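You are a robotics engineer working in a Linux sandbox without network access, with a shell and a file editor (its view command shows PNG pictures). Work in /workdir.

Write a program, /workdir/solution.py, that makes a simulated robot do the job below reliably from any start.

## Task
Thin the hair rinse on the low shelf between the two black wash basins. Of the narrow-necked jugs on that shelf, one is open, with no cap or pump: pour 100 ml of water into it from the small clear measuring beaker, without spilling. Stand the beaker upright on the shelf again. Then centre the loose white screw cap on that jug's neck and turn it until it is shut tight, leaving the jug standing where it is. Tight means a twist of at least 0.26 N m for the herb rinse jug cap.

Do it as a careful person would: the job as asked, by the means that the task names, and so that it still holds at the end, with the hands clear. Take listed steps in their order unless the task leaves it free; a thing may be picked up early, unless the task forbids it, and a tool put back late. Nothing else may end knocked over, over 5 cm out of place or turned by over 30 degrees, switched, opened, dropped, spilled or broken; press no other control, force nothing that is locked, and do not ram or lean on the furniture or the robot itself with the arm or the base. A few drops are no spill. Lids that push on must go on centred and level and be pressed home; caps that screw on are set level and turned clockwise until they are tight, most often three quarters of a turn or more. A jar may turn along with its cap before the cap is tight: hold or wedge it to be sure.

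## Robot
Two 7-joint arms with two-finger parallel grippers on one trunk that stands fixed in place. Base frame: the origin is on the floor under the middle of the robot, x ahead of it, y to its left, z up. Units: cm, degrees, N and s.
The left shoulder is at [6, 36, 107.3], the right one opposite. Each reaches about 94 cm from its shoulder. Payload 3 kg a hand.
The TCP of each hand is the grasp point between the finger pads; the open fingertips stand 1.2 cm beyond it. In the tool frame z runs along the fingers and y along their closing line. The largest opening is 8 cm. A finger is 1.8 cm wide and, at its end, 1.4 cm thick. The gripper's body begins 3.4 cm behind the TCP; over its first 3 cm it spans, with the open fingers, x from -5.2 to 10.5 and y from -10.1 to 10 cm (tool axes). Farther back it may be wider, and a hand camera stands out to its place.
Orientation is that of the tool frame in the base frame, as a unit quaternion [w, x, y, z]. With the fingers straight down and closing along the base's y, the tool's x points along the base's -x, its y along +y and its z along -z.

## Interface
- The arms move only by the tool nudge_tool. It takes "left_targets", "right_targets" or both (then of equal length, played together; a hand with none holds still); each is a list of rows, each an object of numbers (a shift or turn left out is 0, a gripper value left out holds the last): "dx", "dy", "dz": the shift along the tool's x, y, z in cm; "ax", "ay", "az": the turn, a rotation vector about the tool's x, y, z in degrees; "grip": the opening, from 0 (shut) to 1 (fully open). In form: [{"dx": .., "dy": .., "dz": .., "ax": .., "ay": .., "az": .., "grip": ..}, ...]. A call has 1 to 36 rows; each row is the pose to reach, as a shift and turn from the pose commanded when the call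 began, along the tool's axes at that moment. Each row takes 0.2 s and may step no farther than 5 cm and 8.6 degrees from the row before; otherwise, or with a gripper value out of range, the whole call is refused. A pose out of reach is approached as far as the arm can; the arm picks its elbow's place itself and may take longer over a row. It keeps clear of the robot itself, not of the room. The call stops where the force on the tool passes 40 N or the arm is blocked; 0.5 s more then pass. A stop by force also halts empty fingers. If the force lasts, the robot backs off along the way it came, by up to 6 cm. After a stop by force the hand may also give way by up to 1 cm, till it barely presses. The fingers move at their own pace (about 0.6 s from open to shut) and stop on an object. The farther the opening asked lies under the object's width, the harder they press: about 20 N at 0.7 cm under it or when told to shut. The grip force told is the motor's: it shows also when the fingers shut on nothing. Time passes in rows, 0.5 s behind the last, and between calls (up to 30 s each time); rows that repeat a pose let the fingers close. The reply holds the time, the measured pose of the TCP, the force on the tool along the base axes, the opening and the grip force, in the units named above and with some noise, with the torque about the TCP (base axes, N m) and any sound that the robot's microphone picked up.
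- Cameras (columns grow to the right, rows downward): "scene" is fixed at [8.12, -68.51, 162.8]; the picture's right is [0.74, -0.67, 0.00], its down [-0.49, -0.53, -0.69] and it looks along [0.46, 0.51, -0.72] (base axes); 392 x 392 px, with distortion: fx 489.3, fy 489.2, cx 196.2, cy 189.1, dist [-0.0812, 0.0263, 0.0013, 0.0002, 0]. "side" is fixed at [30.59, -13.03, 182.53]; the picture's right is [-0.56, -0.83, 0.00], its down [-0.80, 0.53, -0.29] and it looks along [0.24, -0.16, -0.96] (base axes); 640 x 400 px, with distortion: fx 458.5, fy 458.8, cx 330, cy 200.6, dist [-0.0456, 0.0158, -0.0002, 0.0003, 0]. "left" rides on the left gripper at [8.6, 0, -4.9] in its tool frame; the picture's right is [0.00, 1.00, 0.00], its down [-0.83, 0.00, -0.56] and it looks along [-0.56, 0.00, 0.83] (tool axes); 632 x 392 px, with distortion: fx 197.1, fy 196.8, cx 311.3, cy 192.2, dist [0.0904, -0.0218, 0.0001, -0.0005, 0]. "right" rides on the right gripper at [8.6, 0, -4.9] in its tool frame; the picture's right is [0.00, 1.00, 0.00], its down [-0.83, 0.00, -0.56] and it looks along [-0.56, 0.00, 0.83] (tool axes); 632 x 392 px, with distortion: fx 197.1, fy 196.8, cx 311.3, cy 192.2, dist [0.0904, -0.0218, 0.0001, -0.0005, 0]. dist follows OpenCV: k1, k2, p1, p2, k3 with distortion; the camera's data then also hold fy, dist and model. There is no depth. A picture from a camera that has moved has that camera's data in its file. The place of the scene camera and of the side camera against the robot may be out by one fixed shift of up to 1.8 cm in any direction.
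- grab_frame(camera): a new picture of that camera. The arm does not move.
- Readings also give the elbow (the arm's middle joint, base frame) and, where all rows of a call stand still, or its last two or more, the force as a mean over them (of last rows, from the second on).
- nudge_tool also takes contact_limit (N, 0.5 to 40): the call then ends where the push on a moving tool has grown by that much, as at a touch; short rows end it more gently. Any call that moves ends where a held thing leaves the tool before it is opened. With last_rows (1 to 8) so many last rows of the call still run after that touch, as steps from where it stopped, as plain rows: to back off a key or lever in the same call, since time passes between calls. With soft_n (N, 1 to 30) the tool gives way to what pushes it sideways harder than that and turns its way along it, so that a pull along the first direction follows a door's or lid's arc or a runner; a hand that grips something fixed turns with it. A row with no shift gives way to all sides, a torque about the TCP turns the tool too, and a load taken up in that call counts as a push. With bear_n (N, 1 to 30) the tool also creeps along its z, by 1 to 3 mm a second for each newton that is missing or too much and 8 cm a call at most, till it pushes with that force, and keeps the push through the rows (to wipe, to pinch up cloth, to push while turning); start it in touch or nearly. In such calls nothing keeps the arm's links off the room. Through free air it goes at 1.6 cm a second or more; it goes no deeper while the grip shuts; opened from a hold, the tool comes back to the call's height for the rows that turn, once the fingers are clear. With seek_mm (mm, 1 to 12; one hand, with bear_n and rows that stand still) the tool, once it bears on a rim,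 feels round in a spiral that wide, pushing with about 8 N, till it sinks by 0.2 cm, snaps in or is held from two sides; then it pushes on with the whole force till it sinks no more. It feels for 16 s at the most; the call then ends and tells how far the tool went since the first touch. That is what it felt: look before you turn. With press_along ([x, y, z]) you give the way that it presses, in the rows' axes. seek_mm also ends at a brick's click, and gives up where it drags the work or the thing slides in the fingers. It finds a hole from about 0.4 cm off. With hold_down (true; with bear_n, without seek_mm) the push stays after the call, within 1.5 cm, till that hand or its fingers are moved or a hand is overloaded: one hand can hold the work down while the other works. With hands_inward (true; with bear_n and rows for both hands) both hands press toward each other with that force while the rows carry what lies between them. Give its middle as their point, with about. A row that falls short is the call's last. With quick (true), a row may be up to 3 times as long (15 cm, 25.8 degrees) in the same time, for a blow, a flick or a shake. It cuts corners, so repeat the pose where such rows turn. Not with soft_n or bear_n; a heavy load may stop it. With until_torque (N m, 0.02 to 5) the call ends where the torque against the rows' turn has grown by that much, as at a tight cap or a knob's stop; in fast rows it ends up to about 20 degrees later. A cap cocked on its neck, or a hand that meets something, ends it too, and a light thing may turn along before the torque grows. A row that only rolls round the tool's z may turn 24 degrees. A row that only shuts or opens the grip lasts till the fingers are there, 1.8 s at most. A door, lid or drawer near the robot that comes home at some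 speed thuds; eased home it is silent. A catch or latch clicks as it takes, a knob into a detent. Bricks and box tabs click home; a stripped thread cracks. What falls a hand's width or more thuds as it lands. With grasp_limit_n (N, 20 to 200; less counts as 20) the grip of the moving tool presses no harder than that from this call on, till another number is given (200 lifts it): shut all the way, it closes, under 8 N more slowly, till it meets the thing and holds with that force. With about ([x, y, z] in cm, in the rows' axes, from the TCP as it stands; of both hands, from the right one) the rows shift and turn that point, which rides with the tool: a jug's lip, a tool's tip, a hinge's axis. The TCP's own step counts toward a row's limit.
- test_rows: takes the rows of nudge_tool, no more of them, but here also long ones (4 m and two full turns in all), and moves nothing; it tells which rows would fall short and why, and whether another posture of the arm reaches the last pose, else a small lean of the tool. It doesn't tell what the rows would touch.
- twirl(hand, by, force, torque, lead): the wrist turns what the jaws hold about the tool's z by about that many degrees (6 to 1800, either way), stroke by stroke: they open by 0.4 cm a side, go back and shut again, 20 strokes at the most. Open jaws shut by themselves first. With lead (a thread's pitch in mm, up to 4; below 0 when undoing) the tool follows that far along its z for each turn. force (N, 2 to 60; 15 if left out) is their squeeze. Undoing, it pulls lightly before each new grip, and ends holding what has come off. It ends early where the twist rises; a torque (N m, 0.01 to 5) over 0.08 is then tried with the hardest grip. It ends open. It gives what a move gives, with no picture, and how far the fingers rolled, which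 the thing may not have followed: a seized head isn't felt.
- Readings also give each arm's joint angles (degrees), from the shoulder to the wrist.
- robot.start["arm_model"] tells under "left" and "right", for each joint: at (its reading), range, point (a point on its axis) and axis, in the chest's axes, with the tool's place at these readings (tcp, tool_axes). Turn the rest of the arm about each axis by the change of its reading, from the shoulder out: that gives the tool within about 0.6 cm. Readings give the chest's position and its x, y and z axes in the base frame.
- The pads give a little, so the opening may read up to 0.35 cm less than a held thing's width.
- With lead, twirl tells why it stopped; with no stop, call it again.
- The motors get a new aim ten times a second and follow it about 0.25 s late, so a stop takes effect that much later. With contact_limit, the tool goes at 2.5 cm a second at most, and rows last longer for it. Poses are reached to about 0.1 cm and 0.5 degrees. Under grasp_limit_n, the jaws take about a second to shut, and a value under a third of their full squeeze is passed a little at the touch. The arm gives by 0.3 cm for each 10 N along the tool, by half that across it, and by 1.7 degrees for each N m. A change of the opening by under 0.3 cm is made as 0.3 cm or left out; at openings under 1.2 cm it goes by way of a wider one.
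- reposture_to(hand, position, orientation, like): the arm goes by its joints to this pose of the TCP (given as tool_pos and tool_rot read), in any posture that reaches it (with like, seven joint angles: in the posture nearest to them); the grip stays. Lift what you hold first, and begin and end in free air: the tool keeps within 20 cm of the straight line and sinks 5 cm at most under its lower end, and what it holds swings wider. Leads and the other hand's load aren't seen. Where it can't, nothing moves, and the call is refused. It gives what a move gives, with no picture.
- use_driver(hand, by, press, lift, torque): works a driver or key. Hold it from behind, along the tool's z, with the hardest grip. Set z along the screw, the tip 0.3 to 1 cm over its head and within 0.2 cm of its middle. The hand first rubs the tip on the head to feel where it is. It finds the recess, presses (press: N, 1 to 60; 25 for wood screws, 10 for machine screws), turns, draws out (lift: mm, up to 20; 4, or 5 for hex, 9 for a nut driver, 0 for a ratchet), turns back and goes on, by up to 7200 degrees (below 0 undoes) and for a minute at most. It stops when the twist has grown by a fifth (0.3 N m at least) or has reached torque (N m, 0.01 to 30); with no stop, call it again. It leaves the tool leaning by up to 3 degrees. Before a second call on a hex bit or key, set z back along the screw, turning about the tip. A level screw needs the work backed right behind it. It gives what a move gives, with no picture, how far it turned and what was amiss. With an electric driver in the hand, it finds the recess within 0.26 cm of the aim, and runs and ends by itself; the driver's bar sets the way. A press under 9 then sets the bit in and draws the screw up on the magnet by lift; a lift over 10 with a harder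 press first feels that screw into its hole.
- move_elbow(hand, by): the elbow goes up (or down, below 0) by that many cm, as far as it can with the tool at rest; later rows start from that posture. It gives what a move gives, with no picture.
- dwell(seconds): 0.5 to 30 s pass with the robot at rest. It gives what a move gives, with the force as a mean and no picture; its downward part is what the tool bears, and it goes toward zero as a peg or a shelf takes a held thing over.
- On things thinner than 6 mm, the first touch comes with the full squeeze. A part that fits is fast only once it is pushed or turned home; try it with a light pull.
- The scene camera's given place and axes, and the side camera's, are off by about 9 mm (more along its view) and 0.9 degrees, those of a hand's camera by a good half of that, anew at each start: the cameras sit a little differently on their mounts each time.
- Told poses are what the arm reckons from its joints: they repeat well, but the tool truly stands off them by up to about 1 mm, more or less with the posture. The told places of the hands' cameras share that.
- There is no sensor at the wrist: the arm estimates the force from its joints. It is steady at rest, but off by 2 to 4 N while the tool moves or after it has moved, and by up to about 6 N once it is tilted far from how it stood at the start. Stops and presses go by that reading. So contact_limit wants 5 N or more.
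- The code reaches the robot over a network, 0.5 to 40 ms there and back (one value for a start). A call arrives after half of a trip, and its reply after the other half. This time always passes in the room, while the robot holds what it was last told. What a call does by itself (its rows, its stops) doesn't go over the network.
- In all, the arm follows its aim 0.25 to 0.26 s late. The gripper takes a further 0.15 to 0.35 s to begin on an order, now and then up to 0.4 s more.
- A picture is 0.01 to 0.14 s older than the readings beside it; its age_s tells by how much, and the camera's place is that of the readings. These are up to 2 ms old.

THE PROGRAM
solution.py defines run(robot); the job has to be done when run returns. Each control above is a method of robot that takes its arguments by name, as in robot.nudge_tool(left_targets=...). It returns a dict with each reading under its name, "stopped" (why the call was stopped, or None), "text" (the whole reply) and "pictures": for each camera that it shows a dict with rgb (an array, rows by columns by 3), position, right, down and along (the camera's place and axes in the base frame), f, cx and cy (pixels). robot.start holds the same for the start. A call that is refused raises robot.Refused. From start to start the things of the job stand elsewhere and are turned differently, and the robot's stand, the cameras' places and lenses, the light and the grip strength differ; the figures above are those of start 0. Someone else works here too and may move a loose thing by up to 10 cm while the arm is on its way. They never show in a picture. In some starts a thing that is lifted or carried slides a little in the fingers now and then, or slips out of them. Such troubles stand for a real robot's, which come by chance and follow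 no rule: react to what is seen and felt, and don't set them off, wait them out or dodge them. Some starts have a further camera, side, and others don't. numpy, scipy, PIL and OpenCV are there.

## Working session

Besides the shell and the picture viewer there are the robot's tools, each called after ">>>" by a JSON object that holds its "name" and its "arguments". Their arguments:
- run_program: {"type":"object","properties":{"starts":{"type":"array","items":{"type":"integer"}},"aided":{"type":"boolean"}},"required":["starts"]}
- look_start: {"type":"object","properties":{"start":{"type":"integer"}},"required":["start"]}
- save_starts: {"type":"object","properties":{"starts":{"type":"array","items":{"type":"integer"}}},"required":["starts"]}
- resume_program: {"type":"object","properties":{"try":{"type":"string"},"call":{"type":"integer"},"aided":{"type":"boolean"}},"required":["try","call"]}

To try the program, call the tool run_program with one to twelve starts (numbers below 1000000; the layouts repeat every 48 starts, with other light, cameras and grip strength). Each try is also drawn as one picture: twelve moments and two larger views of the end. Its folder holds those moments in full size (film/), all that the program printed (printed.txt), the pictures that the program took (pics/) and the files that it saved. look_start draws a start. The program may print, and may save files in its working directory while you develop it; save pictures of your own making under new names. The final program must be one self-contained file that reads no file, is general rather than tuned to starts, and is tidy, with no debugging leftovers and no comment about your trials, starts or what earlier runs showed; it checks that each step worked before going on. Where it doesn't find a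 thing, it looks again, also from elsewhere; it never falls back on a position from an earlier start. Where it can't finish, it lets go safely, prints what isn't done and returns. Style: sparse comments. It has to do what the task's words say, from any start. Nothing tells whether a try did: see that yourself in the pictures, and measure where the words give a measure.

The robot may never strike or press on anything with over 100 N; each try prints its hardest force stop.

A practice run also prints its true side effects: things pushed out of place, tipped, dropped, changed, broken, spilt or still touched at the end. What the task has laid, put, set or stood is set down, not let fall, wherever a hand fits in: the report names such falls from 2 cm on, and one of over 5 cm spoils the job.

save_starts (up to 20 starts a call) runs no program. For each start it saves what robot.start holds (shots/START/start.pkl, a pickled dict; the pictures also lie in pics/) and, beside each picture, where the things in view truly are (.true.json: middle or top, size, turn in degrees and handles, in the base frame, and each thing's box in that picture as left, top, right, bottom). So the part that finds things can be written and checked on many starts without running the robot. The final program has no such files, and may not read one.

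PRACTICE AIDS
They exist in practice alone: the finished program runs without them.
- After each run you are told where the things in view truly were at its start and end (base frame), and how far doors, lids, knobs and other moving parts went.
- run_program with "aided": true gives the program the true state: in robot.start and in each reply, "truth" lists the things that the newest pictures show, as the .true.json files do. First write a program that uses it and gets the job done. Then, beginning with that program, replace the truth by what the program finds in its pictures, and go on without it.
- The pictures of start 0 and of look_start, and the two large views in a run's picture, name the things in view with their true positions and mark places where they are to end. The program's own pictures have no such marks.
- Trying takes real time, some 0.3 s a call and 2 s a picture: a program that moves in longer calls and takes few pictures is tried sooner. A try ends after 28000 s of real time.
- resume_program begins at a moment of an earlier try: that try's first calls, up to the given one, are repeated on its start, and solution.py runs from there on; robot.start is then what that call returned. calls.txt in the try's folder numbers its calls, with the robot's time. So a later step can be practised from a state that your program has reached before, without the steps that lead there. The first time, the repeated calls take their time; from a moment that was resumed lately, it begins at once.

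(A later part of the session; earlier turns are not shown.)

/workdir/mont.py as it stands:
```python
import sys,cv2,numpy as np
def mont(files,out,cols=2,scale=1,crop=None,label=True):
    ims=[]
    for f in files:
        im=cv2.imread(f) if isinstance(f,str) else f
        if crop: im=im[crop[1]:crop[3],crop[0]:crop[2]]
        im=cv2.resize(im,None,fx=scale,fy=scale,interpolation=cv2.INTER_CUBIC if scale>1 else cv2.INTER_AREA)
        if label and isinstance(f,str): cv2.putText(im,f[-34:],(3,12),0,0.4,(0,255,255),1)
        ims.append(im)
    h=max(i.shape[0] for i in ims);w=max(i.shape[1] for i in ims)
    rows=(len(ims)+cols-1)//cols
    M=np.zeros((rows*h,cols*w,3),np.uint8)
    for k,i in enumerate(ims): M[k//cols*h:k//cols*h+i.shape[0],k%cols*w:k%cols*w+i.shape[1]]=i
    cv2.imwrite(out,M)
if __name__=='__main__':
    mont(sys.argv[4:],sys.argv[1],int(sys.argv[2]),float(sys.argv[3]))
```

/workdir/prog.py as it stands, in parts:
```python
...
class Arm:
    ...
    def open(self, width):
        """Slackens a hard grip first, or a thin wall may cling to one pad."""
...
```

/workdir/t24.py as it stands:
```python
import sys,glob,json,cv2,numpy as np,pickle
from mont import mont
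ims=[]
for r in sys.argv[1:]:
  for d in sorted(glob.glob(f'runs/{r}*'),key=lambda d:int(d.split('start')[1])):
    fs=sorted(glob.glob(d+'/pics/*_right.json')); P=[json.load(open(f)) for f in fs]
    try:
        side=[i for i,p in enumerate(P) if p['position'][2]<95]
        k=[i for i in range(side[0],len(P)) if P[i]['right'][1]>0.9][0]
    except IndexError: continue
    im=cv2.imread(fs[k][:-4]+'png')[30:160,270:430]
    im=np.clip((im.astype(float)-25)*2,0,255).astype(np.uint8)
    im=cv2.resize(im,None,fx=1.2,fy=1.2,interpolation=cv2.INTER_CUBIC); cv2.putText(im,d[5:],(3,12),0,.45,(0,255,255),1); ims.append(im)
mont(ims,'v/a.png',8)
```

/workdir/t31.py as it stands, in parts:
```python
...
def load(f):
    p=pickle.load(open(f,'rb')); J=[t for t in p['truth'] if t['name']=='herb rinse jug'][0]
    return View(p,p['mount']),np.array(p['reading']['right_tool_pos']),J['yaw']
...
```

>>> {"name": "run_program", "arguments": {"starts": [146,147,148,149,150,151,152,153,154,155,156,157]}}

```text
start 146: the program ran to its end; ended at 207 s after 135 calls; force stops 0; side effects: none; picture: runs/067_start146/film.png
truly, at the start (base frame, cm): measuring beaker middle [56.5, -26.9, 70.5], turned -5.0 degrees; herb rinse jug middle [70.9, -35.8, 78.9], turned -94.0 degrees; shampoo shelf top [68.0, -32.0, 65.5], turned -90.0 degrees; shampoo pump middle [73.7, -11.2, 100.0], slid to -0.0 (shut 0.0, open 1.8); left bowl tap knob middle [72.5, 7.2, 93.0], turned to 0.0 degrees (shut 0.0, open 90.0); yellow scrub sponge middle [80.5, -32.8, 124.8]; detangler jug cap middle [71.0, -23.8, 91.7], turned -98.0 degrees
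truly, at the end (base frame, cm): measuring beaker middle [56.6, -17.5, 70.5], turned 14.0 degrees; herb rinse jug middle [71.1, -35.7, 78.9], turned -107.0 degrees; shampoo shelf top [68.0, -32.0, 65.5], turned -90.0 degrees; herb rinse jug cap middle [71.2, -35.7, 91.7], turned 42.0 degrees; blue shampoo jug cap middle [71.0, -47.4, 91.7], turned -94.0 degrees; detangler jug cap middle [71.0, -23.8, 91.7], turned -98.0 degrees; shampoo pump middle [73.7, -11.2, 100.0], slid to -0.0 (shut 0.0, open 1.8); detangler jug middle [70.9, -23.9, 78.9], turned -98.0 degrees; blue shampoo jug middle [70.9, -47.5, 78.9], turned -94.0 degrees; frosted mixing jar middle [57.3, -51.5, 76.5], turned -90.0 degrees; yellow scrub sponge middle [80.5, -32.8, 124.8]; shampoo pump jug middle [75.3, -9.9, 81.1], turned -52.0 degrees; drain hair strainer middle [55.8, -8.7, 67.2], turned -90.0 degrees
truly, parts that move: shampoo pump slides from 0 (shut) to 18 (open) mm: -0 at the start, -0 to -0 on the way, -0 at the end; left bowl tap knob turns from 0 (shut) to 90 (open) degrees: 0 at the start, 0 to 0 on the way, 0 at the end
Poured 102 ml.
The cap is tight.

start 147: the program ran to its end; ended at 200 s after 130 calls; force stops 0; side effects: none; picture: runs/067_start147/film.png
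truly, at the start (base frame, cm): measuring beaker middle [53.9, -19.0, 70.5], turned -81.0 degrees; herb rinse jug middle [66.1, -30.8, 78.9], turned -94.0 degrees; shampoo shelf top [63.0, -27.0, 65.5], turned -90.0 degrees; shampoo pump middle [68.9, -6.2, 100.0], slid to -0.0 (shut 0.0, open 1.8); yellow scrub sponge middle [75.5, -27.8, 124.8]; blue shampoo jug cap middle [66.2, -42.4, 91.7], turned -94.0 degrees; left bowl tap knob middle [67.5, 12.2, 93.0], turned to 0.0 degrees (shut 0.0, open 90.0); detangler jug cap middle [66.2, -18.8, 91.7], turned -98.0 degrees; frosted mixing jar middle [52.5, -46.5, 76.5], turned -90.0 degrees
truly, at the end (base frame, cm): measuring beaker middle [51.7, -12.6, 70.5], turned -81.0 degrees; herb rinse jug middle [66.1, -30.7, 78.9], turned -96.0 degrees; shampoo shelf top [63.0, -27.0, 65.5], turned -90.0 degrees; herb rinse jug cap middle [66.2, -30.6, 91.7], turned 54.0 degrees; blue shampoo jug cap middle [66.2, -42.4, 91.7], turned -94.0 degrees; detangler jug cap middle [66.2, -18.8, 91.7], turned -98.0 degrees; shampoo pump middle [68.9, -6.2, 100.0], slid to -0.0 (shut 0.0, open 1.8); detangler jug middle [66.1, -18.9, 78.9], turned -98.0 degrees; blue shampoo jug middle [66.1, -42.5, 78.9], turned -94.0 degrees; frosted mixing jar middle [52.5, -46.5, 76.5], turned -90.0 degrees; yellow scrub sponge middle [75.5, -27.8, 124.8]; shampoo pump jug middle [70.5, -4.9, 81.1], turned -52.0 degrees; left bowl tap knob middle [67.5, 12.2, 93.0], turned to 0.0 degrees (shut 0.0, open 90.0); drain hair strainer middle [51.0, -3.7, 67.2], turned -90.0 degrees
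truly, parts that move: shampoo pump slides from 0 (shut) to 18 (open) mm: -0 at the start, -0 to -0 on the way, -0 at the end; left bowl tap knob turns from 0 (shut) to 90 (open) degrees: 0 at the start, 0 to 0 on the way, 0 at the end
Poured 101 ml.
The cap is tight.

start 148: the program ran to its end; ended at 337 s after 237 calls; force stops 0; side effects: none; picture: runs/067_start148/film.png
truly, at the start (base frame, cm): measuring beaker middle [55.7, -13.7, 70.5], turned 2.0 degrees; herb rinse jug middle [72.4, -31.5, 78.9], turned -94.0 degrees; shampoo shelf top [68.0, -27.0, 65.5], turned -90.0 degrees; shampoo pump middle [75.2, -6.9, 100.0], slid to -0.0 (shut 0.0, open 1.8); left bowl tap knob middle [72.5, 12.2, 93.0], turned to 0.0 degrees (shut 0.0, open 90.0); detangler jug cap middle [72.5, -19.5, 91.7], turned -98.0 degrees; yellow scrub sponge middle [80.5, -27.8, 124.8]; blue shampoo jug cap middle [72.5, -43.1, 91.7], turned -94.0 degrees; shampoo pump jug middle [76.8, -5.6, 81.1], turned -52.0 degrees
truly, at the end (base frame, cm): measuring beaker middle [58.0, -13.3, 70.5], turned -1.0 degrees; herb rinse jug middle [72.7, -31.2, 78.9], turned -98.0 degrees; shampoo shelf top [68.0, -27.0, 65.5], turned -90.0 degrees; herb rinse jug cap middle [72.7, -31.2, 91.7], turned 34.0 degrees; detangler jug cap middle [72.5, -19.5, 91.7], turned -98.0 degrees; blue shampoo jug cap middle [72.5, -43.1, 91.7], turned -94.0 degrees; shampoo pump middle [75.2, -6.9, 100.0], slid to -0.0 (shut 0.0, open 1.8); detangler jug middle [72.4, -19.6, 78.9], turned -98.0 degrees; blue shampoo jug middle [72.4, -43.2, 78.9], turned -94.0 degrees; frosted mixing jar middle [58.8, -47.2, 76.5], turned -90.0 degrees; yellow scrub sponge middle [80.5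, -27.8, 124.8]; shampoo pump jug middle [76.8, -5.6, 81.1], turned -52.0 degrees; drain hair strainer middle [57.3, -4.4, 67.2], turned -90.0 degrees
truly, parts that move: shampoo pump slides from 0 (shut) to 18 (open) mm: -0 at the start, -0 to -0 on the way, -0 at the end; left bowl tap knob turns from 0 (shut) to 90 (open) degrees: 0 at the start, 0 to 0 on the way, 0 at the end
Poured 104 ml.
The cap is tight.

start 149: the program ran to its end; ended at 208 s after 134 calls; force stops 0; side effects: none; picture: runs/067_start149/film.png
truly, at the start (base frame, cm): measuring beaker middle [56.8, -24.5, 70.5], turned 126.0 degrees; herb rinse jug middle [71.2, -35.8, 78.9], turned -94.0 degrees; shampoo shelf top [68.0, -32.0, 65.5], turned -90.0 degrees; shampoo pump middle [74.0, -11.2, 100.0], slid to -0.0 (shut 0.0, open 1.8); left bowl tap knob middle [72.5, 7.2, 93.0], turned to 0.0 degrees (shut 0.0, open 90.0); detangler jug cap middle [71.3, -23.8, 91.7], turned -98.0 degrees; yellow scrub sponge middle [80.5, -32.8, 124.8]
truly, at the end (base frame, cm): measuring beaker middle [56.8, -17.6, 70.5], turned 136.0 degrees; herb rinse jug middle [71.5, -35.5, 78.9], turned -98.0 degrees; shampoo shelf top [68.0, -32.0, 65.5], turned -90.0 degrees; herb rinse jug cap middle [71.6, -35.5, 91.7], turned 52.0 degrees; detangler jug cap middle [71.3, -23.8, 91.7], turned -98.0 degrees; blue shampoo jug cap middle [71.3, -47.4, 91.7], turned -94.0 degrees; shampoo pump middle [74.0, -11.2, 100.0], slid to -0.0 (shut 0.0, open 1.8); detangler jug middle [71.2, -23.9, 78.9], turned -98.0 degrees; blue shampoo jug middle [71.2, -47.5, 78.9], turned -94.0 degrees; frosted mixing jar middle [57.6, -51.5, 76.5], turned -90.0 degrees; yellow scrub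 sponge middle [80.5, -32.8, 124.8]; shampoo pump jug middle [75.6, -9.9, 81.1], turned -52.0 degrees; drain hair strainer middle [56.1, -8.7, 67.2], turned -90.0 degrees
truly, parts that move: shampoo pump slides from 0 (shut) to 18 (open) mm: -0 at the start, -0 to -0 on the way, -0 at the end; left bowl tap knob turns from 0 (shut) to 90 (open) degrees: 0 at the start, 0 to 0 on the way, 0 at the end
Poured 101 ml.
The cap is tight.

start 150: the program ran to its end; ended at 205 s after 134 calls; force stops 0; side effects: none; picture: runs/067_start150/film.png
truly, at the start (base frame, cm): measuring beaker middle [62.5, -20.3, 70.5], turned 153.0 degrees; herb rinse jug middle [77.4, -30.8, 78.9], turned -94.0 degrees; shampoo shelf top [73.0, -27.0, 65.5], turned -90.0 degrees; blue shampoo jug cap middle [77.5, -42.4, 91.7], turned -94.0 degrees; yellow scrub sponge middle [85.5, -27.8, 124.8]
truly, at the end (base frame, cm): measuring beaker middle [63.0, -12.6, 70.5], turned 173.0 degrees; herb rinse jug middle [77.6, -30.5, 78.9], turned -103.0 degrees; shampoo shelf top [73.0, -27.0, 65.5], turned -90.0 degrees; herb rinse jug cap middle [77.7, -30.5, 91.7], turned 46.0 degrees; detangler jug cap middle [77.5, -18.8, 91.7], turned -98.0 degrees; blue shampoo jug cap middle [77.5, -42.4, 91.7], turned -94.0 degrees; shampoo pump middle [80.2, -6.2, 100.0], slid to -0.0 (shut 0.0, open 1.8); detangler jug middle [77.4, -18.9, 78.9], turned -98.0 degrees; blue shampoo jug middle [77.4, -42.5, 78.9], turned -94.0 degrees; frosted mixing jar middle [63.8, -46.5, 76.5], turned -90.0 degrees; yellow scrub sponge middle [85.5, -27.8, 124.8]; shampoo pump jug middle [81.8, -4.9, 81.1], turned -52.0 degrees; drain hair strainer middle [62.3, -3.7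, 67.2], turned -90.0 degrees
truly, parts that move: shampoo pump slides from 0 (shut) to 18 (open) mm: -0 at the start, -0 to -0 on the way, -0 at the end; left bowl tap knob turns from 0 (shut) to 90 (open) degrees: 0 at the start, 0 to 0 on the way, 0 at the end
Poured 102 ml.
The cap is tight.

start 151: the program ran to its end; ended at 207 s after 134 calls; force stops 0; side effects: none; picture: runs/067_start151/film.png
truly, at the start (base frame, cm): measuring beaker middle [52.8, -18.6, 70.5], turned -164.0 degrees; herb rinse jug middle [66.3, -30.8, 78.9], turned -94.0 degrees; shampoo shelf top [63.0, -27.0, 65.5], turned -90.0 degrees; shampoo pump middle [69.1, -6.2, 100.0], slid to -0.0 (shut 0.0, open 1.8); yellow scrub sponge middle [75.5, -27.8, 124.8]; detangler jug cap middle [66.4, -18.8, 91.7], turned -98.0 degrees; left bowl tap knob middle [67.5, 12.2, 93.0], turned to 0.0 degrees (shut 0.0, open 90.0); blue shampoo jug cap middle [66.4, -42.4, 91.7], turned -94.0 degrees
truly, at the end (base frame, cm): measuring beaker middle [51.8, -12.6, 70.5], turned -154.0 degrees; herb rinse jug middle [66.4, -30.5, 78.9], turned -98.0 degrees; shampoo shelf top [63.0, -27.0, 65.5], turned -90.0 degrees; herb rinse jug cap middle [66.5, -30.4, 91.7], turned 51.0 degrees; detangler jug cap middle [66.4, -18.8, 91.7], turned -98.0 degrees; blue shampoo jug cap middle [66.4, -42.4, 91.7], turned -94.0 degrees; shampoo pump middle [69.1, -6.2, 100.0], slid to -0.0 (shut 0.0, open 1.8); detangler jug middle [66.3, -18.9, 78.9], turned -98.0 degrees; blue shampoo jug middle [66.3, -42.5, 78.9], turned -94.0 degrees; frosted mixing jar middle [52.7, -46.5, 76.5], turned -90.0 degrees; yellow scrub sponge middle [75.5, -27.8, 124.8]; shampoo pump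 jug middle [70.7, -5.0, 81.1], turned -52.0 degrees; left bowl tap knob middle [67.5, 12.2, 93.0], turned to 0.0 degrees (shut 0.0, open 90.0); drain hair strainer middle [51.2, -3.7, 67.2], turned -90.0 degrees
truly, parts that move: shampoo pump slides from 0 (shut) to 18 (open) mm: -0 at the start, -0 to -0 on the way, -0 at the end; left bowl tap knob turns from 0 (shut) to 90 (open) degrees: 0 at the start, 0 to 0 on the way, 0 at the end
Poured 102 ml.
The cap is tight.

start 152: the program ran to its end; ended at 205 s after 134 calls; force stops 0; side effects: none; picture: runs/067_start152/film.png
truly, at the start (base frame, cm): measuring beaker middle [47.7, -19.2, 70.5], turned -67.0 degrees; herb rinse jug middle [62.4, -30.8, 78.9], turned -94.0 degrees; shampoo shelf top [58.0, -27.0, 65.5], turned -90.0 degrees; shampoo pump middle [65.2, -6.2, 100.0], slid to -0.0 (shut 0.0, open 1.8); yellow scrub sponge middle [70.5, -27.8, 124.8]; detangler jug cap middle [62.5, -18.8, 91.7], turned -98.0 degrees; left bowl tap knob middle [62.5, 12.2, 93.0], turned to 0.0 degrees (shut 0.0, open 90.0); blue shampoo jug cap middle [62.5, -42.4, 91.7], turned -94.0 degrees
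truly, at the end (base frame, cm): measuring beaker middle [48.0, -12.6, 70.5], turned -57.0 degrees; herb rinse jug middle [62.6, -30.6, 78.9], turned -98.0 degrees; shampoo shelf top [58.0, -27.0, 65.5], turned -90.0 degrees; herb rinse jug cap middle [62.7, -30.5, 91.7], turned 51.0 degrees; detangler jug cap middle [62.5, -18.8, 91.7], turned -98.0 degrees; blue shampoo jug cap middle [62.5, -42.4, 91.7], turned -94.0 degrees; shampoo pump middle [65.2, -6.2, 100.0], slid to -0.0 (shut 0.0, open 1.8); detangler jug middle [62.4, -18.9, 78.9], turned -98.0 degrees; blue shampoo jug middle [62.4, -42.5, 78.9], turned -94.0 degrees; frosted mixing jar middle [48.8, -46.5, 76.5], turned -90.0 degrees; yellow scrub sponge middle [70.5, -27.8, 124.8]; shampoo pump jug middle [66.8, -4.9, 81.1], turned -52.0 degrees; left bowl tap knob middle [62.5, 12.2, 93.0], turned to 0.0 degrees (shut 0.0, open 90.0); drain hair strainer middle [47.3, -3.7, 67.2], turned -90.0 degrees; left spray hose middle [53.1, 37.0, 80.7]
truly, parts that move: shampoo pump slides from 0 (shut) to 18 (open) mm: -0 at the start, -0 to -0 on the way, -0 at the end; left bowl tap knob turns from 0 (shut) to 90 (open) degrees: 0 at the start, 0 to 0 on the way, 0 at the end
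Poured 102 ml.
The cap is tight.

start 153: the program ran to its end; ended at 207 s after 134 calls; force stops 0; side effects: none; picture: runs/067_start153/film.png
truly, at the start (base frame, cm): measuring beaker middle [53.2, -15.2, 70.5], turned -154.0 degrees; herb rinse jug middle [66.1, -30.8, 78.9], turned -94.0 degrees; shampoo shelf top [63.0, -27.0, 65.5], turned -90.0 degrees; shampoo pump middle [68.9, -6.2, 100.0], slid to -0.0 (shut 0.0, open 1.8); yellow scrub sponge middle [75.5, -27.8, 124.8]; left bowl tap knob middle [67.5, 12.2, 93.0], turned to 0.0 degrees (shut 0.0, open 90.0); detangler jug cap middle [66.2, -18.8, 91.7], turned -98.0 degrees; blue shampoo jug cap middle [66.2, -42.4, 91.7], turned -94.0 degrees
truly, at the end (base frame, cm): measuring beaker middle [51.4, -12.0, 70.5], turned -160.0 degrees; herb rinse jug middle [66.2, -30.6, 78.9], turned -98.0 degrees; shampoo shelf top [63.0, -27.0, 65.5], turned -90.0 degrees; herb rinse jug cap middle [66.3, -30.6, 91.7], turned 51.0 degrees; blue shampoo jug cap middle [66.2, -42.4, 91.7], turned -94.0 degrees; detangler jug cap middle [66.2, -18.8, 91.7], turned -98.0 degrees; shampoo pump middle [68.9, -6.2, 100.0], slid to -0.0 (shut 0.0, open 1.8); detangler jug middle [66.1, -18.9, 78.9], turned -98.0 degrees; blue shampoo jug middle [66.1, -42.5, 78.9], turned -94.0 degrees; frosted mixing jar middle [52.5, -46.5, 76.5], turned -90.0 degrees; yellow scrub sponge middle [75.5, -27.8, 124.8]; shampoo pump jug middle [70.5, -5.0, 81.1], turned -52.0 degrees; left bowl tap knob middle [67.5, 12.2, 93.0], turned to 0.0 degrees (shut 0.0, open 90.0); drain hair strainer middle [51.0, -3.7, 67.2], turned -90.0 degrees
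truly, parts that move: shampoo pump slides from 0 (shut) to 18 (open) mm: -0 at the start, -0 to -0 on the way, -0 at the end; left bowl tap knob turns from 0 (shut) to 90 (open) degrees: 0 at the start, 0 to 0 on the way, 0 at the end
Poured 102 ml.
The cap is tight.

start 154: the program ran to its end; ended at 212 s after 135 calls; force stops 0; side effects: none; picture: runs/067_start154/film.png
truly, at the start (base frame, cm): measuring beaker middle [60.9, -13.9, 70.5], turned 9.0 degrees; herb rinse jug middle [76.1, -30.8, 78.9], turned -94.0 degrees; shampoo shelf top [73.0, -27.0, 65.5], turned -90.0 degrees; shampoo pump middle [78.9, -6.2, 100.0], slid to -0.0 (shut 0.0, open 1.8); left bowl tap knob middle [77.5, 12.2, 93.0], turned to 0.0 degrees (shut 0.0, open 90.0); detangler jug cap middle [76.2, -18.8, 91.7], turned -98.0 degrees
truly, at the end (base frame, cm): measuring beaker middle [61.7, -12.7, 70.5], turned 19.0 degrees; herb rinse jug middle [76.4, -30.6, 78.9], turned -100.0 degrees; shampoo shelf top [73.0, -27.0, 65.5], turned -90.0 degrees; herb rinse jug cap middle [76.5, -30.5, 91.7], turned 49.0 degrees; detangler jug cap middle [76.2, -18.8, 91.7], turned -98.0 degrees; blue shampoo jug cap middle [76.2, -42.4, 91.7], turned -94.0 degrees; shampoo pump middle [78.9, -6.2, 100.0], slid to -0.0 (shut 0.0, open 1.8); detangler jug middle [76.1, -18.9, 78.9], turned -98.0 degrees; blue shampoo jug middle [76.1, -42.5, 78.9], turned -94.0 degrees; frosted mixing jar middle [62.5, -46.5, 76.5], turned -90.0 degrees; yellow scrub sponge middle [85.5, -27.8, 124.8]; shampoo pump jug middle [80.5, -5.0, 81.1], turned -52.0 degrees; drain hair strainer middle [61.0, -3.7, 67.2], turned -90.0 degrees
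truly, parts that move: shampoo pump slides from 0 (shut) to 18 (open) mm: -0 at the start, -0 to -0 on the way, -0 at the end; left bowl tap knob turns from 0 (shut) to 90 (open) degrees: 0 at the start, 0 to 0 on the way, 0 at the end
Poured 101 ml.
The cap is tight.

start 155: the program ran to its end; ended at 212 s after 135 calls; force stops 0; side effects: none; picture: runs/067_start155/film.png
truly, at the start (base frame, cm): measuring beaker middle [56.6, -21.5, 70.5], turned -6.0 degrees; herb rinse jug middle [72.4, -30.8, 78.9], turned -94.0 degrees; shampoo shelf top [68.0, -27.0, 65.5], turned -90.0 degrees; shampoo pump middle [75.2, -6.2, 100.0], slid to -0.0 (shut 0.0, open 1.8); left bowl tap knob middle [72.5, 12.2, 93.0], turned to 0.0 degrees (shut 0.0, open 90.0); blue shampoo jug cap middle [72.5, -42.4, 91.7], turned -94.0 degrees; yellow scrub sponge middle [80.5, -27.8, 124.8]; detangler jug cap middle [72.5, -18.8, 91.7], turned -98.0 degrees
truly, at the end (base frame, cm): measuring beaker middle [58.0, -12.6, 70.5], turned 14.0 degrees; herb rinse jug middle [72.6, -30.8, 78.9], turned -105.0 degrees; shampoo shelf top [68.0, -27.0, 65.5], turned -90.0 degrees; herb rinse jug cap middle [72.7, -30.7, 91.7], turned 44.0 degrees; blue shampoo jug cap middle [72.5, -42.4, 91.7], turned -94.0 degrees; detangler jug cap middle [72.5, -18.8, 91.7], turned -98.0 degrees; shampoo pump middle [75.2, -6.2, 100.0], slid to -0.0 (shut 0.0, open 1.8); detangler jug middle [72.4, -18.9, 78.9], turned -98.0 degrees; blue shampoo jug middle [72.4, -42.5, 78.9], turned -94.0 degrees; frosted mixing jar middle [58.8, -46.5, 76.5], turned -90.0 degrees; yellow scrub sponge middle [80.5, -27.8, 124.8]; shampoo pump jug middle [76.8, -5.0, 81.1],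 turned -52.0 degrees; drain hair strainer middle [57.3, -3.7, 67.2], turned -90.0 degrees
truly, parts that move: shampoo pump slides from 0 (shut) to 18 (open) mm: -0 at the start, -0 to -0 on the way, -0 at the end; left bowl tap knob turns from 0 (shut) to 90 (open) degrees: 0 at the start, 0 to 0 on the way, 0 at the end
Poured 99 ml.
The cap is tight.

start 156: the program ran to its end; ended at 211 s after 135 calls; force stops 0; side effects: none; picture: runs/067_start156/film.png
truly, at the start (base frame, cm): measuring beaker middle [57.7, -18.5, 70.5], turned 169.0 degrees; herb rinse jug middle [72.4, -30.8, 78.9], turned -94.0 degrees; shampoo shelf top [68.0, -27.0, 65.5], turned -90.0 degrees; shampoo pump middle [75.2, -6.2, 100.0], slid to -0.0 (shut 0.0, open 1.8); yellow scrub sponge middle [80.5, -27.8, 124.8]; left bowl tap knob middle [72.5, 12.2, 93.0], turned to 0.0 degrees (shut 0.0, open 90.0); detangler jug cap middle [72.5, -18.8, 91.7], turned -98.0 degrees; blue shampoo jug cap middle [72.5, -42.4, 91.7], turned -94.0 degrees
truly, at the end (base frame, cm): measuring beaker middle [58.0, -12.6, 70.5], turned 179.0 degrees; herb rinse jug middle [72.5, -30.6, 78.9], turned -98.0 degrees; shampoo shelf top [68.0, -27.0, 65.5], turned -90.0 degrees; herb rinse jug cap middle [72.6, -30.5, 91.7], turned 36.0 degrees; detangler jug cap middle [72.5, -18.8, 91.7], turned -98.0 degrees; blue shampoo jug cap middle [72.5, -42.4, 91.7], turned -94.0 degrees; shampoo pump middle [75.2, -6.2, 100.0], slid to -0.0 (shut 0.0, open 1.8); detangler jug middle [72.4, -18.9, 78.9], turned -98.0 degrees; blue shampoo jug middle [72.4, -42.5, 78.9], turned -94.0 degrees; frosted mixing jar middle [58.8, -46.5, 76.5], turned -90.0 degrees; yellow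 scrub sponge middle [80.5, -27.8, 124.8]; shampoo pump jug middle [76.8, -4.9, 81.1], turned -52.0 degrees; drain hair strainer middle [57.3, -3.7, 67.2], turned -90.0 degrees
truly, parts that move: shampoo pump slides from 0 (shut) to 18 (open) mm: -0 at the start, -0 to -0 on the way, -0 at the end; left bowl tap knob turns from 0 (shut) to 90 (open) degrees: 0 at the start, 0 to 0 on the way, 0 at the end
Poured 103 ml.
The cap is tight.

start 157: the program ran to its end; ended at 275 s after 188 calls; force stops 0; side effects: none; picture: runs/067_start157/film.png
truly, at the start (base frame, cm): measuring beaker middle [57.3, -12.4, 70.5], turned 92.0 degrees; herb rinse jug middle [72.4, -30.8, 78.9], turned -94.0 degrees; shampoo shelf top [68.0, -27.0, 65.5], turned -90.0 degrees; shampoo pump middle [75.2, -6.2, 100.0], slid to -0.0 (shut 0.0, open 1.8); blue shampoo jug cap middle [72.5, -42.4, 91.7], turned -94.0 degrees; left bowl tap knob middle [72.5, 12.2, 93.0], turned to 0.0 degrees (shut 0.0, open 90.0); yellow scrub sponge middle [80.5, -27.8, 124.8]; detangler jug cap middle [72.5, -18.8, 91.7], turned -98.0 degrees; frosted mixing jar middle [58.8, -46.5, 76.5], turned -90.0 degrees
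truly, at the end (base frame, cm): measuring beaker middle [57.6, -13.6, 70.5], turned 91.0 degrees; herb rinse jug middle [72.6, -30.4, 78.9], turned -101.0 degrees; shampoo shelf top [68.0, -27.0, 65.5], turned -90.0 degrees; herb rinse jug cap middle [72.7, -30.3, 91.7], turned 80.0 degrees; detangler jug cap middle [72.5, -18.8, 91.7], turned -98.0 degrees; blue shampoo jug cap middle [72.5, -42.4, 91.7], turned -94.0 degrees; shampoo pump middle [75.2, -6.2, 100.0], slid to -0.0 (shut 0.0, open 1.8); detangler jug middle [72.4, -18.9, 78.9], turned -98.0 degrees; blue shampoo jug middle [72.4, -42.5, 78.9], turned -94.0 degrees; yellow scrub sponge middle [80.5, -27.8, 124.8]; frosted mixing jar middle [58.8, -46.5, 76.5], turned -90.0 degrees; shampoo pump jug middle [76.8, -4.9, 81.1], turned -52.0 degrees; drain hair strainer middle [57.3, -3.7, 67.2], turned -90.0 degrees
truly, parts that move: shampoo pump slides from 0 (shut) to 18 (open) mm: -0 at the start, -0 to -0 on the way, -0 at the end; left bowl tap knob turns from 0 (shut) to 90 (open) degrees: 0 at the start, 0 to 0 on the way, 0 at the end
Poured 104 ml.
The cap is tight.
```

```bash
cd /workdir; python t24.py 067; for s in 147 148 157; do echo == $s; awk '{printf "%s:%s%s ", $1, $2, ($4=="nudge_tool"?"":"("substr($4,1,4)")")}' runs/067_start$s/calls.txt; echo; done
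python - <<'E'
import glob, json, cv2, numpy as np
from mont import mont
for s in (148,157):
    fs=sorted(glob.glob(f'runs/067_start{s}/pics/*_right.json'))
    ims=[]
    for f in fs[10:]:
        im=cv2.imread(f[:-4]+'png'); im=cv2.resize(im[:,100:532],None,fx=.5,fy=.5,interpolation=cv2.INTER_AREA)
        p=json.load(open(f))['position']
        cv2.putText(im,f.split('/')[-1][:3]+' z%.0f'%p[2],(3,12),0,.45,(0,255,255),1); ims.append(im)
    mont(ims,f'v/s{s}.png',8)
E
```

```text
== 147
1:3.4 2:6.0 3:7.0(dwel) 4:7.0(grab) 5:9.0 6:10.0(dwel) 7:10.0(grab) 8:11.9 9:12.9(dwel) 10:13.0(grab) 11:15.5 12:16.5(dwel) 13:16.5(grab) 14:18.5 15:19.5(dwel) 16:19.5(grab) 17:21.4 18:22.4(dwel) 19:22.4(grab) 20:25.0 21:26.0(dwel) 22:26.0(grab) 23:28.1 24:29.1(dwel) 25:29.1(grab) 26:31.0 27:32.0(dwel) 28:32.1(grab) 29:41.3 30:44.2(repo) 31:44.9 32:45.6 33:46.7(dwel) 34:46.7(grab) 35:46.9(test) 36:49.1 37:50.1(dwel) 38:50.1(grab) 39:53.0 40:54.0(dwel) 41:54.0(grab) 42:55.9 43:56.9(dwel) 44:56.9(grab) 45:58.6 46:59.6(dwel) 47:59.6(grab) 48:65.2 49:66.2(dwel) 50:66.2(grab) 51:68.4 52:69.4(dwel) 53:69.4(grab) 54:71.3 55:72.3(dwel) 56:72.3(grab) 57:78.8 58:79.8(dwel) 59:79.8(grab) 60:83.5 61:86.2 62:87.2(dwel) 63:87.2(grab) 64:89.0(test) 65:92.8 66:93.8(dwel) 67:93.8(grab) 68:95.0 69:98.2 70:99.8 71:100.8(dwel) 72:100.8(grab) 73:102.0 74:103.0(dwel) 75:103.0(grab) 76:105.6 77:106.6(dwel) 78:106.6(grab) 79:109.2 80:112.0(repo) 81:112.8 82:114.1 83:115.1(dwel) 84:115.1(grab) 85:119.9 86:120.9(dwel) 87:120.9(grab) 88:123.4 89:128.7 90:129.8 91:130.7 92:132.2 93:137.5 94:138.6 95:141.8 96:142.8(dwel) 97:142.8(grab) 98:148.5 99:149.2 100:150.2(dwel) 101:150.2(grab) 102:151.2 103:155.1 104:156.6 105:157.3 106:158.0 107:159.5 108:161.2 109:164.8 110:165.7 111:167.2 112:170.7 113:171.4 114:173.0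 115:174.7 116:178.2 117:179.1 118:180.7 119:183.6 120:184.3 121:185.8 122:186.8(dwel) 123:186.8(grab) 124:188.6 125:192.5 126:193.4 127:194.4(dwel) 128:194.4(grab) 129:196.3 130:200.0 
== 148
1:3.6 2:6.2 3:7.2(dwel) 4:7.2(grab) 5:9.2 6:10.2(dwel) 7:10.2(grab) 8:12.2 9:13.2(dwel) 10:13.2(grab) 11:15.7 12:16.7(dwel) 13:16.8(grab) 14:18.7 15:19.7(dwel) 16:19.7(grab) 17:21.7 18:22.7(dwel) 19:22.7(grab) 20:25.2 21:26.2(dwel) 22:26.3(grab) 23:28.2 24:29.2(dwel) 25:29.2(grab) 26:31.2 27:32.2(dwel) 28:32.2(grab) 29:42.2 30:45.2(repo) 31:45.9 32:46.6 33:47.6(dwel) 34:47.6(grab) 35:47.9(test) 36:50.2 37:51.2(dwel) 38:51.3(grab) 39:54.1 40:55.1(dwel) 41:55.1(grab) 42:57.4 43:58.4(dwel) 44:58.4(grab) 45:60.1 46:61.2(dwel) 47:61.2(grab) 48:66.6 49:67.7 50:68.7(dwel) 51:68.7(grab) 52:71.0 53:72.0(dwel) 54:72.0(grab) 55:73.4 56:74.5(dwel) 57:74.5(grab) 58:81.1 59:82.1(dwel) 60:82.1(grab) 61:85.7 62:88.5 63:89.5(dwel) 64:89.5(grab) 65:91.0(test) 66:94.8 67:95.8(dwel) 68:95.8(grab) 69:97.0 70:99.9 71:101.0 72:102.5 73:103.5(dwel) 74:103.6(grab) 75:104.8 76:105.8(dwel) 77:105.8(grab) 78:108.4 79:109.4(dwel) 80:109.4(grab) 81:112.0 82:113.0(dwel) 83:113.0(grab) 84:113.2(test) 85:115.5 86:116.6(dwel) 87:116.6(grab) 88:119.4 89:120.4(dwel) 90:120.5(grab) 91:122.7 92:123.7(dwel) 93:123.7(grab) 94:125.4 95:126.5(dwel) 96:126.5(grab) 97:131.9 98:132.8 99:133.8(dwel) 100:133.8(grab) 101:136.3 102:137.3(dwel) 103:137.3(grab) 104:140.8 105:141.8(dwel) 106:141.8(grab) 107:144.4 108:145.4(dwel) 109:145.4(grab) 110:148.8 111:151.6 112:152.6(dwel) 113:152.6(grab) 114:154.5(test) 115:158.2 116:159.2(dwel) 117:159.3(grab) 118:160.5 119:163.0 120:164.1 121:165.7 122:166.7(dwel) 123:166.7(grab) 124:169.1 125:170.0 126:171.1(dwel) 127:171.1(grab) 128:172.3 129:173.3(dwel) 130:173.3(grab) 131:175.9 132:176.9(dwel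) 133:176.9(grab) 134:179.5 135:180.5(dwel) 136:180.5(grab) 137:180.8(test) 138:183.1 139:184.1(dwel) 140:184.1(grab) 141:186.8 142:187.8(dwel) 143:187.8(grab) 144:190.1 145:191.1(dwel) 146:191.1(grab) 147:192.8 148:193.8(dwel) 149:193.8(grab) 150:199.3 151:200.2 152:201.2(dwel) 153:201.2(grab) 154:203.4 155:204.5(dwel) 156:204.5(grab) 157:207.9 158:208.9(dwel) 159:208.9(grab) 160:211.6 161:212.6(dwel) 162:212.6(grab) 163:216.0 164:218.7 165:219.7(dwel) 166:219.8(grab) 167:221.5(test) 168:225.2 169:226.2(dwel) 170:226.2(grab) 171:227.5 172:230.3 173:231.4 174:232.9 175:233.9(dwel) 176:233.9(grab) 177:235.2 178:236.2(dwel) 179:236.2(grab) 180:238.7 181:239.8(dwel) 182:239.8(grab) 183:242.4 184:245.4(repo) 185:246.1 186:247.6 187:248.6(dwel) 188:248.6(grab) 189:253.6 190:254.6(dwel) 191:254.6(grab) 192:257.1 193:262.1 194:263.0 195:264.9 196:270.2 197:271.3 198:274.5 199:275.5(dwel) 200:275.5(grab) 201:281.2 202:281.9 203:282.9(dwel) 204:282.9(grab) 205:284.0 206:287.4 207:288.6 208:290.1 209:290.8 210:291.5 211:293.0 212:294.8 213:298.3 214:299.2 215:300.3 216:301.8 217:305.4 218:306.1 219:307.6 220:309.3 221:312.9 222:313.8 223:314.9 224:316.4 225:319.3 226:320.1 227:322.1 228:323.1(dwel) 229:323.1(grab) 230:324.9 231:328.2 232:329.1 233:330.1(dwel) 234:330.1(grab) 235:331.6 236:333.1 237:336.8 
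== 157
1:3.1 2:6.0 3:7.0(dwel) 4:7.0(grab) 5:9.0 6:10.0(dwel) 7:10.0(grab) 8:12.2 9:13.2(dwel) 10:13.2(grab) 11:15.7 12:16.7(dwel) 13:16.8(grab) 14:18.7 15:19.7(dwel) 16:19.7(grab) 17:21.6 18:22.6(dwel) 19:22.7(grab) 20:25.3 21:26.3(dwel) 22:26.3(grab) 23:28.3 24:29.3(dwel) 25:29.3(grab) 26:31.2 27:32.2(dwel) 28:32.3(grab) 29:41.5 30:44.4(repo) 31:45.1 32:45.9 33:46.9(dwel) 34:46.9(grab) 35:47.2(test) 36:49.5 37:50.5(dwel) 38:50.5(grab) 39:53.4 40:54.5(dwel) 41:54.5(grab) 42:56.6 43:57.6(dwel) 44:57.6(grab) 45:59.8 46:60.8(dwel) 47:60.9(grab) 48:66.3 49:67.6 50:68.6(dwel) 51:68.6(grab) 52:70.9 53:71.9(dwel) 54:71.9(grab) 55:73.8 56:74.8(dwel) 57:74.8(grab) 58:81.2 59:82.2(dwel) 60:82.2(grab) 61:86.0 62:88.8 63:89.8(dwel) 64:89.8(grab) 65:91.6(test) 66:95.3 67:96.3(dwel) 68:96.3(grab) 69:97.8 70:100.6 71:101.7 72:103.2 73:104.2(dwel) 74:104.2(grab) 75:105.5 76:106.5(dwel) 77:106.5(grab) 78:109.0 79:110.1(dwel) 80:110.1(grab) 81:112.9 82:113.9(dwel) 83:113.9(grab) 84:114.2(test) 85:116.5 86:117.5(dwel) 87:117.5(grab) 88:120.3 89:121.3(dwel) 90:121.3(grab) 91:123.1 92:124.2(dwel) 93:124.2(grab) 94:125.9 95:126.9(dwel) 96:126.9(grab) 97:132.3 98:133.2 99:134.2(dwel) 100:134.2(grab) 101:136.5 102:137.5(dwel) 103:137.5(grab) 104:140.9 105:141.9(dwel) 106:141.9(grab) 107:144.8 108:145.8(dwel) 109:145.8(grab) 110:149.6 111:152.3 112:153.3(dwel) 113:153.3(grab) 114:155.2(test) 115:158.9 116:159.9(dwel) 117:159.9(grab) 118:161.1 119:164.3 120:165.4 121:166.9 122:167.9(dwel) 123:167.9(grab) 124:170.4 125:171.5 126:172.5(dwel) 127:172.5(grab) 128:173.7 129:174.8(dwel) 130:174.8(grab) 131:177.3 132:178.3(dwel) 133:178.3(grab) 134:180.9 135:183.9(repo) 136:184.6 137:186.0 138:187.1(dwel) 139:187.1(grab) 140:192.4 141:193.4(dwel) 142:193.4(grab) 143:195.8 144:201.5 145:202.4 146:204.1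 147:209.4 148:210.5 149:212.8 150:213.9(dwel) 151:213.9(grab) 152:219.6 153:220.4 154:221.4(dwel) 155:221.4(grab) 156:222.5 157:225.8 158:226.9 159:228.4 160:229.1 161:229.8 162:231.9 163:233.6 164:237.1 165:238.0 166:239.1 167:240.4 168:243.9 169:244.7 170:246.2 171:247.9 172:251.4 173:252.3 174:253.4 175:254.9 176:257.8 177:258.6 178:260.1 179:261.1(dwel) 180:261.1(grab) 181:262.8 182:266.4 183:267.3 184:268.3(dwel) 185:268.3(grab) 186:269.8 187:271.5 188:275.2 
```

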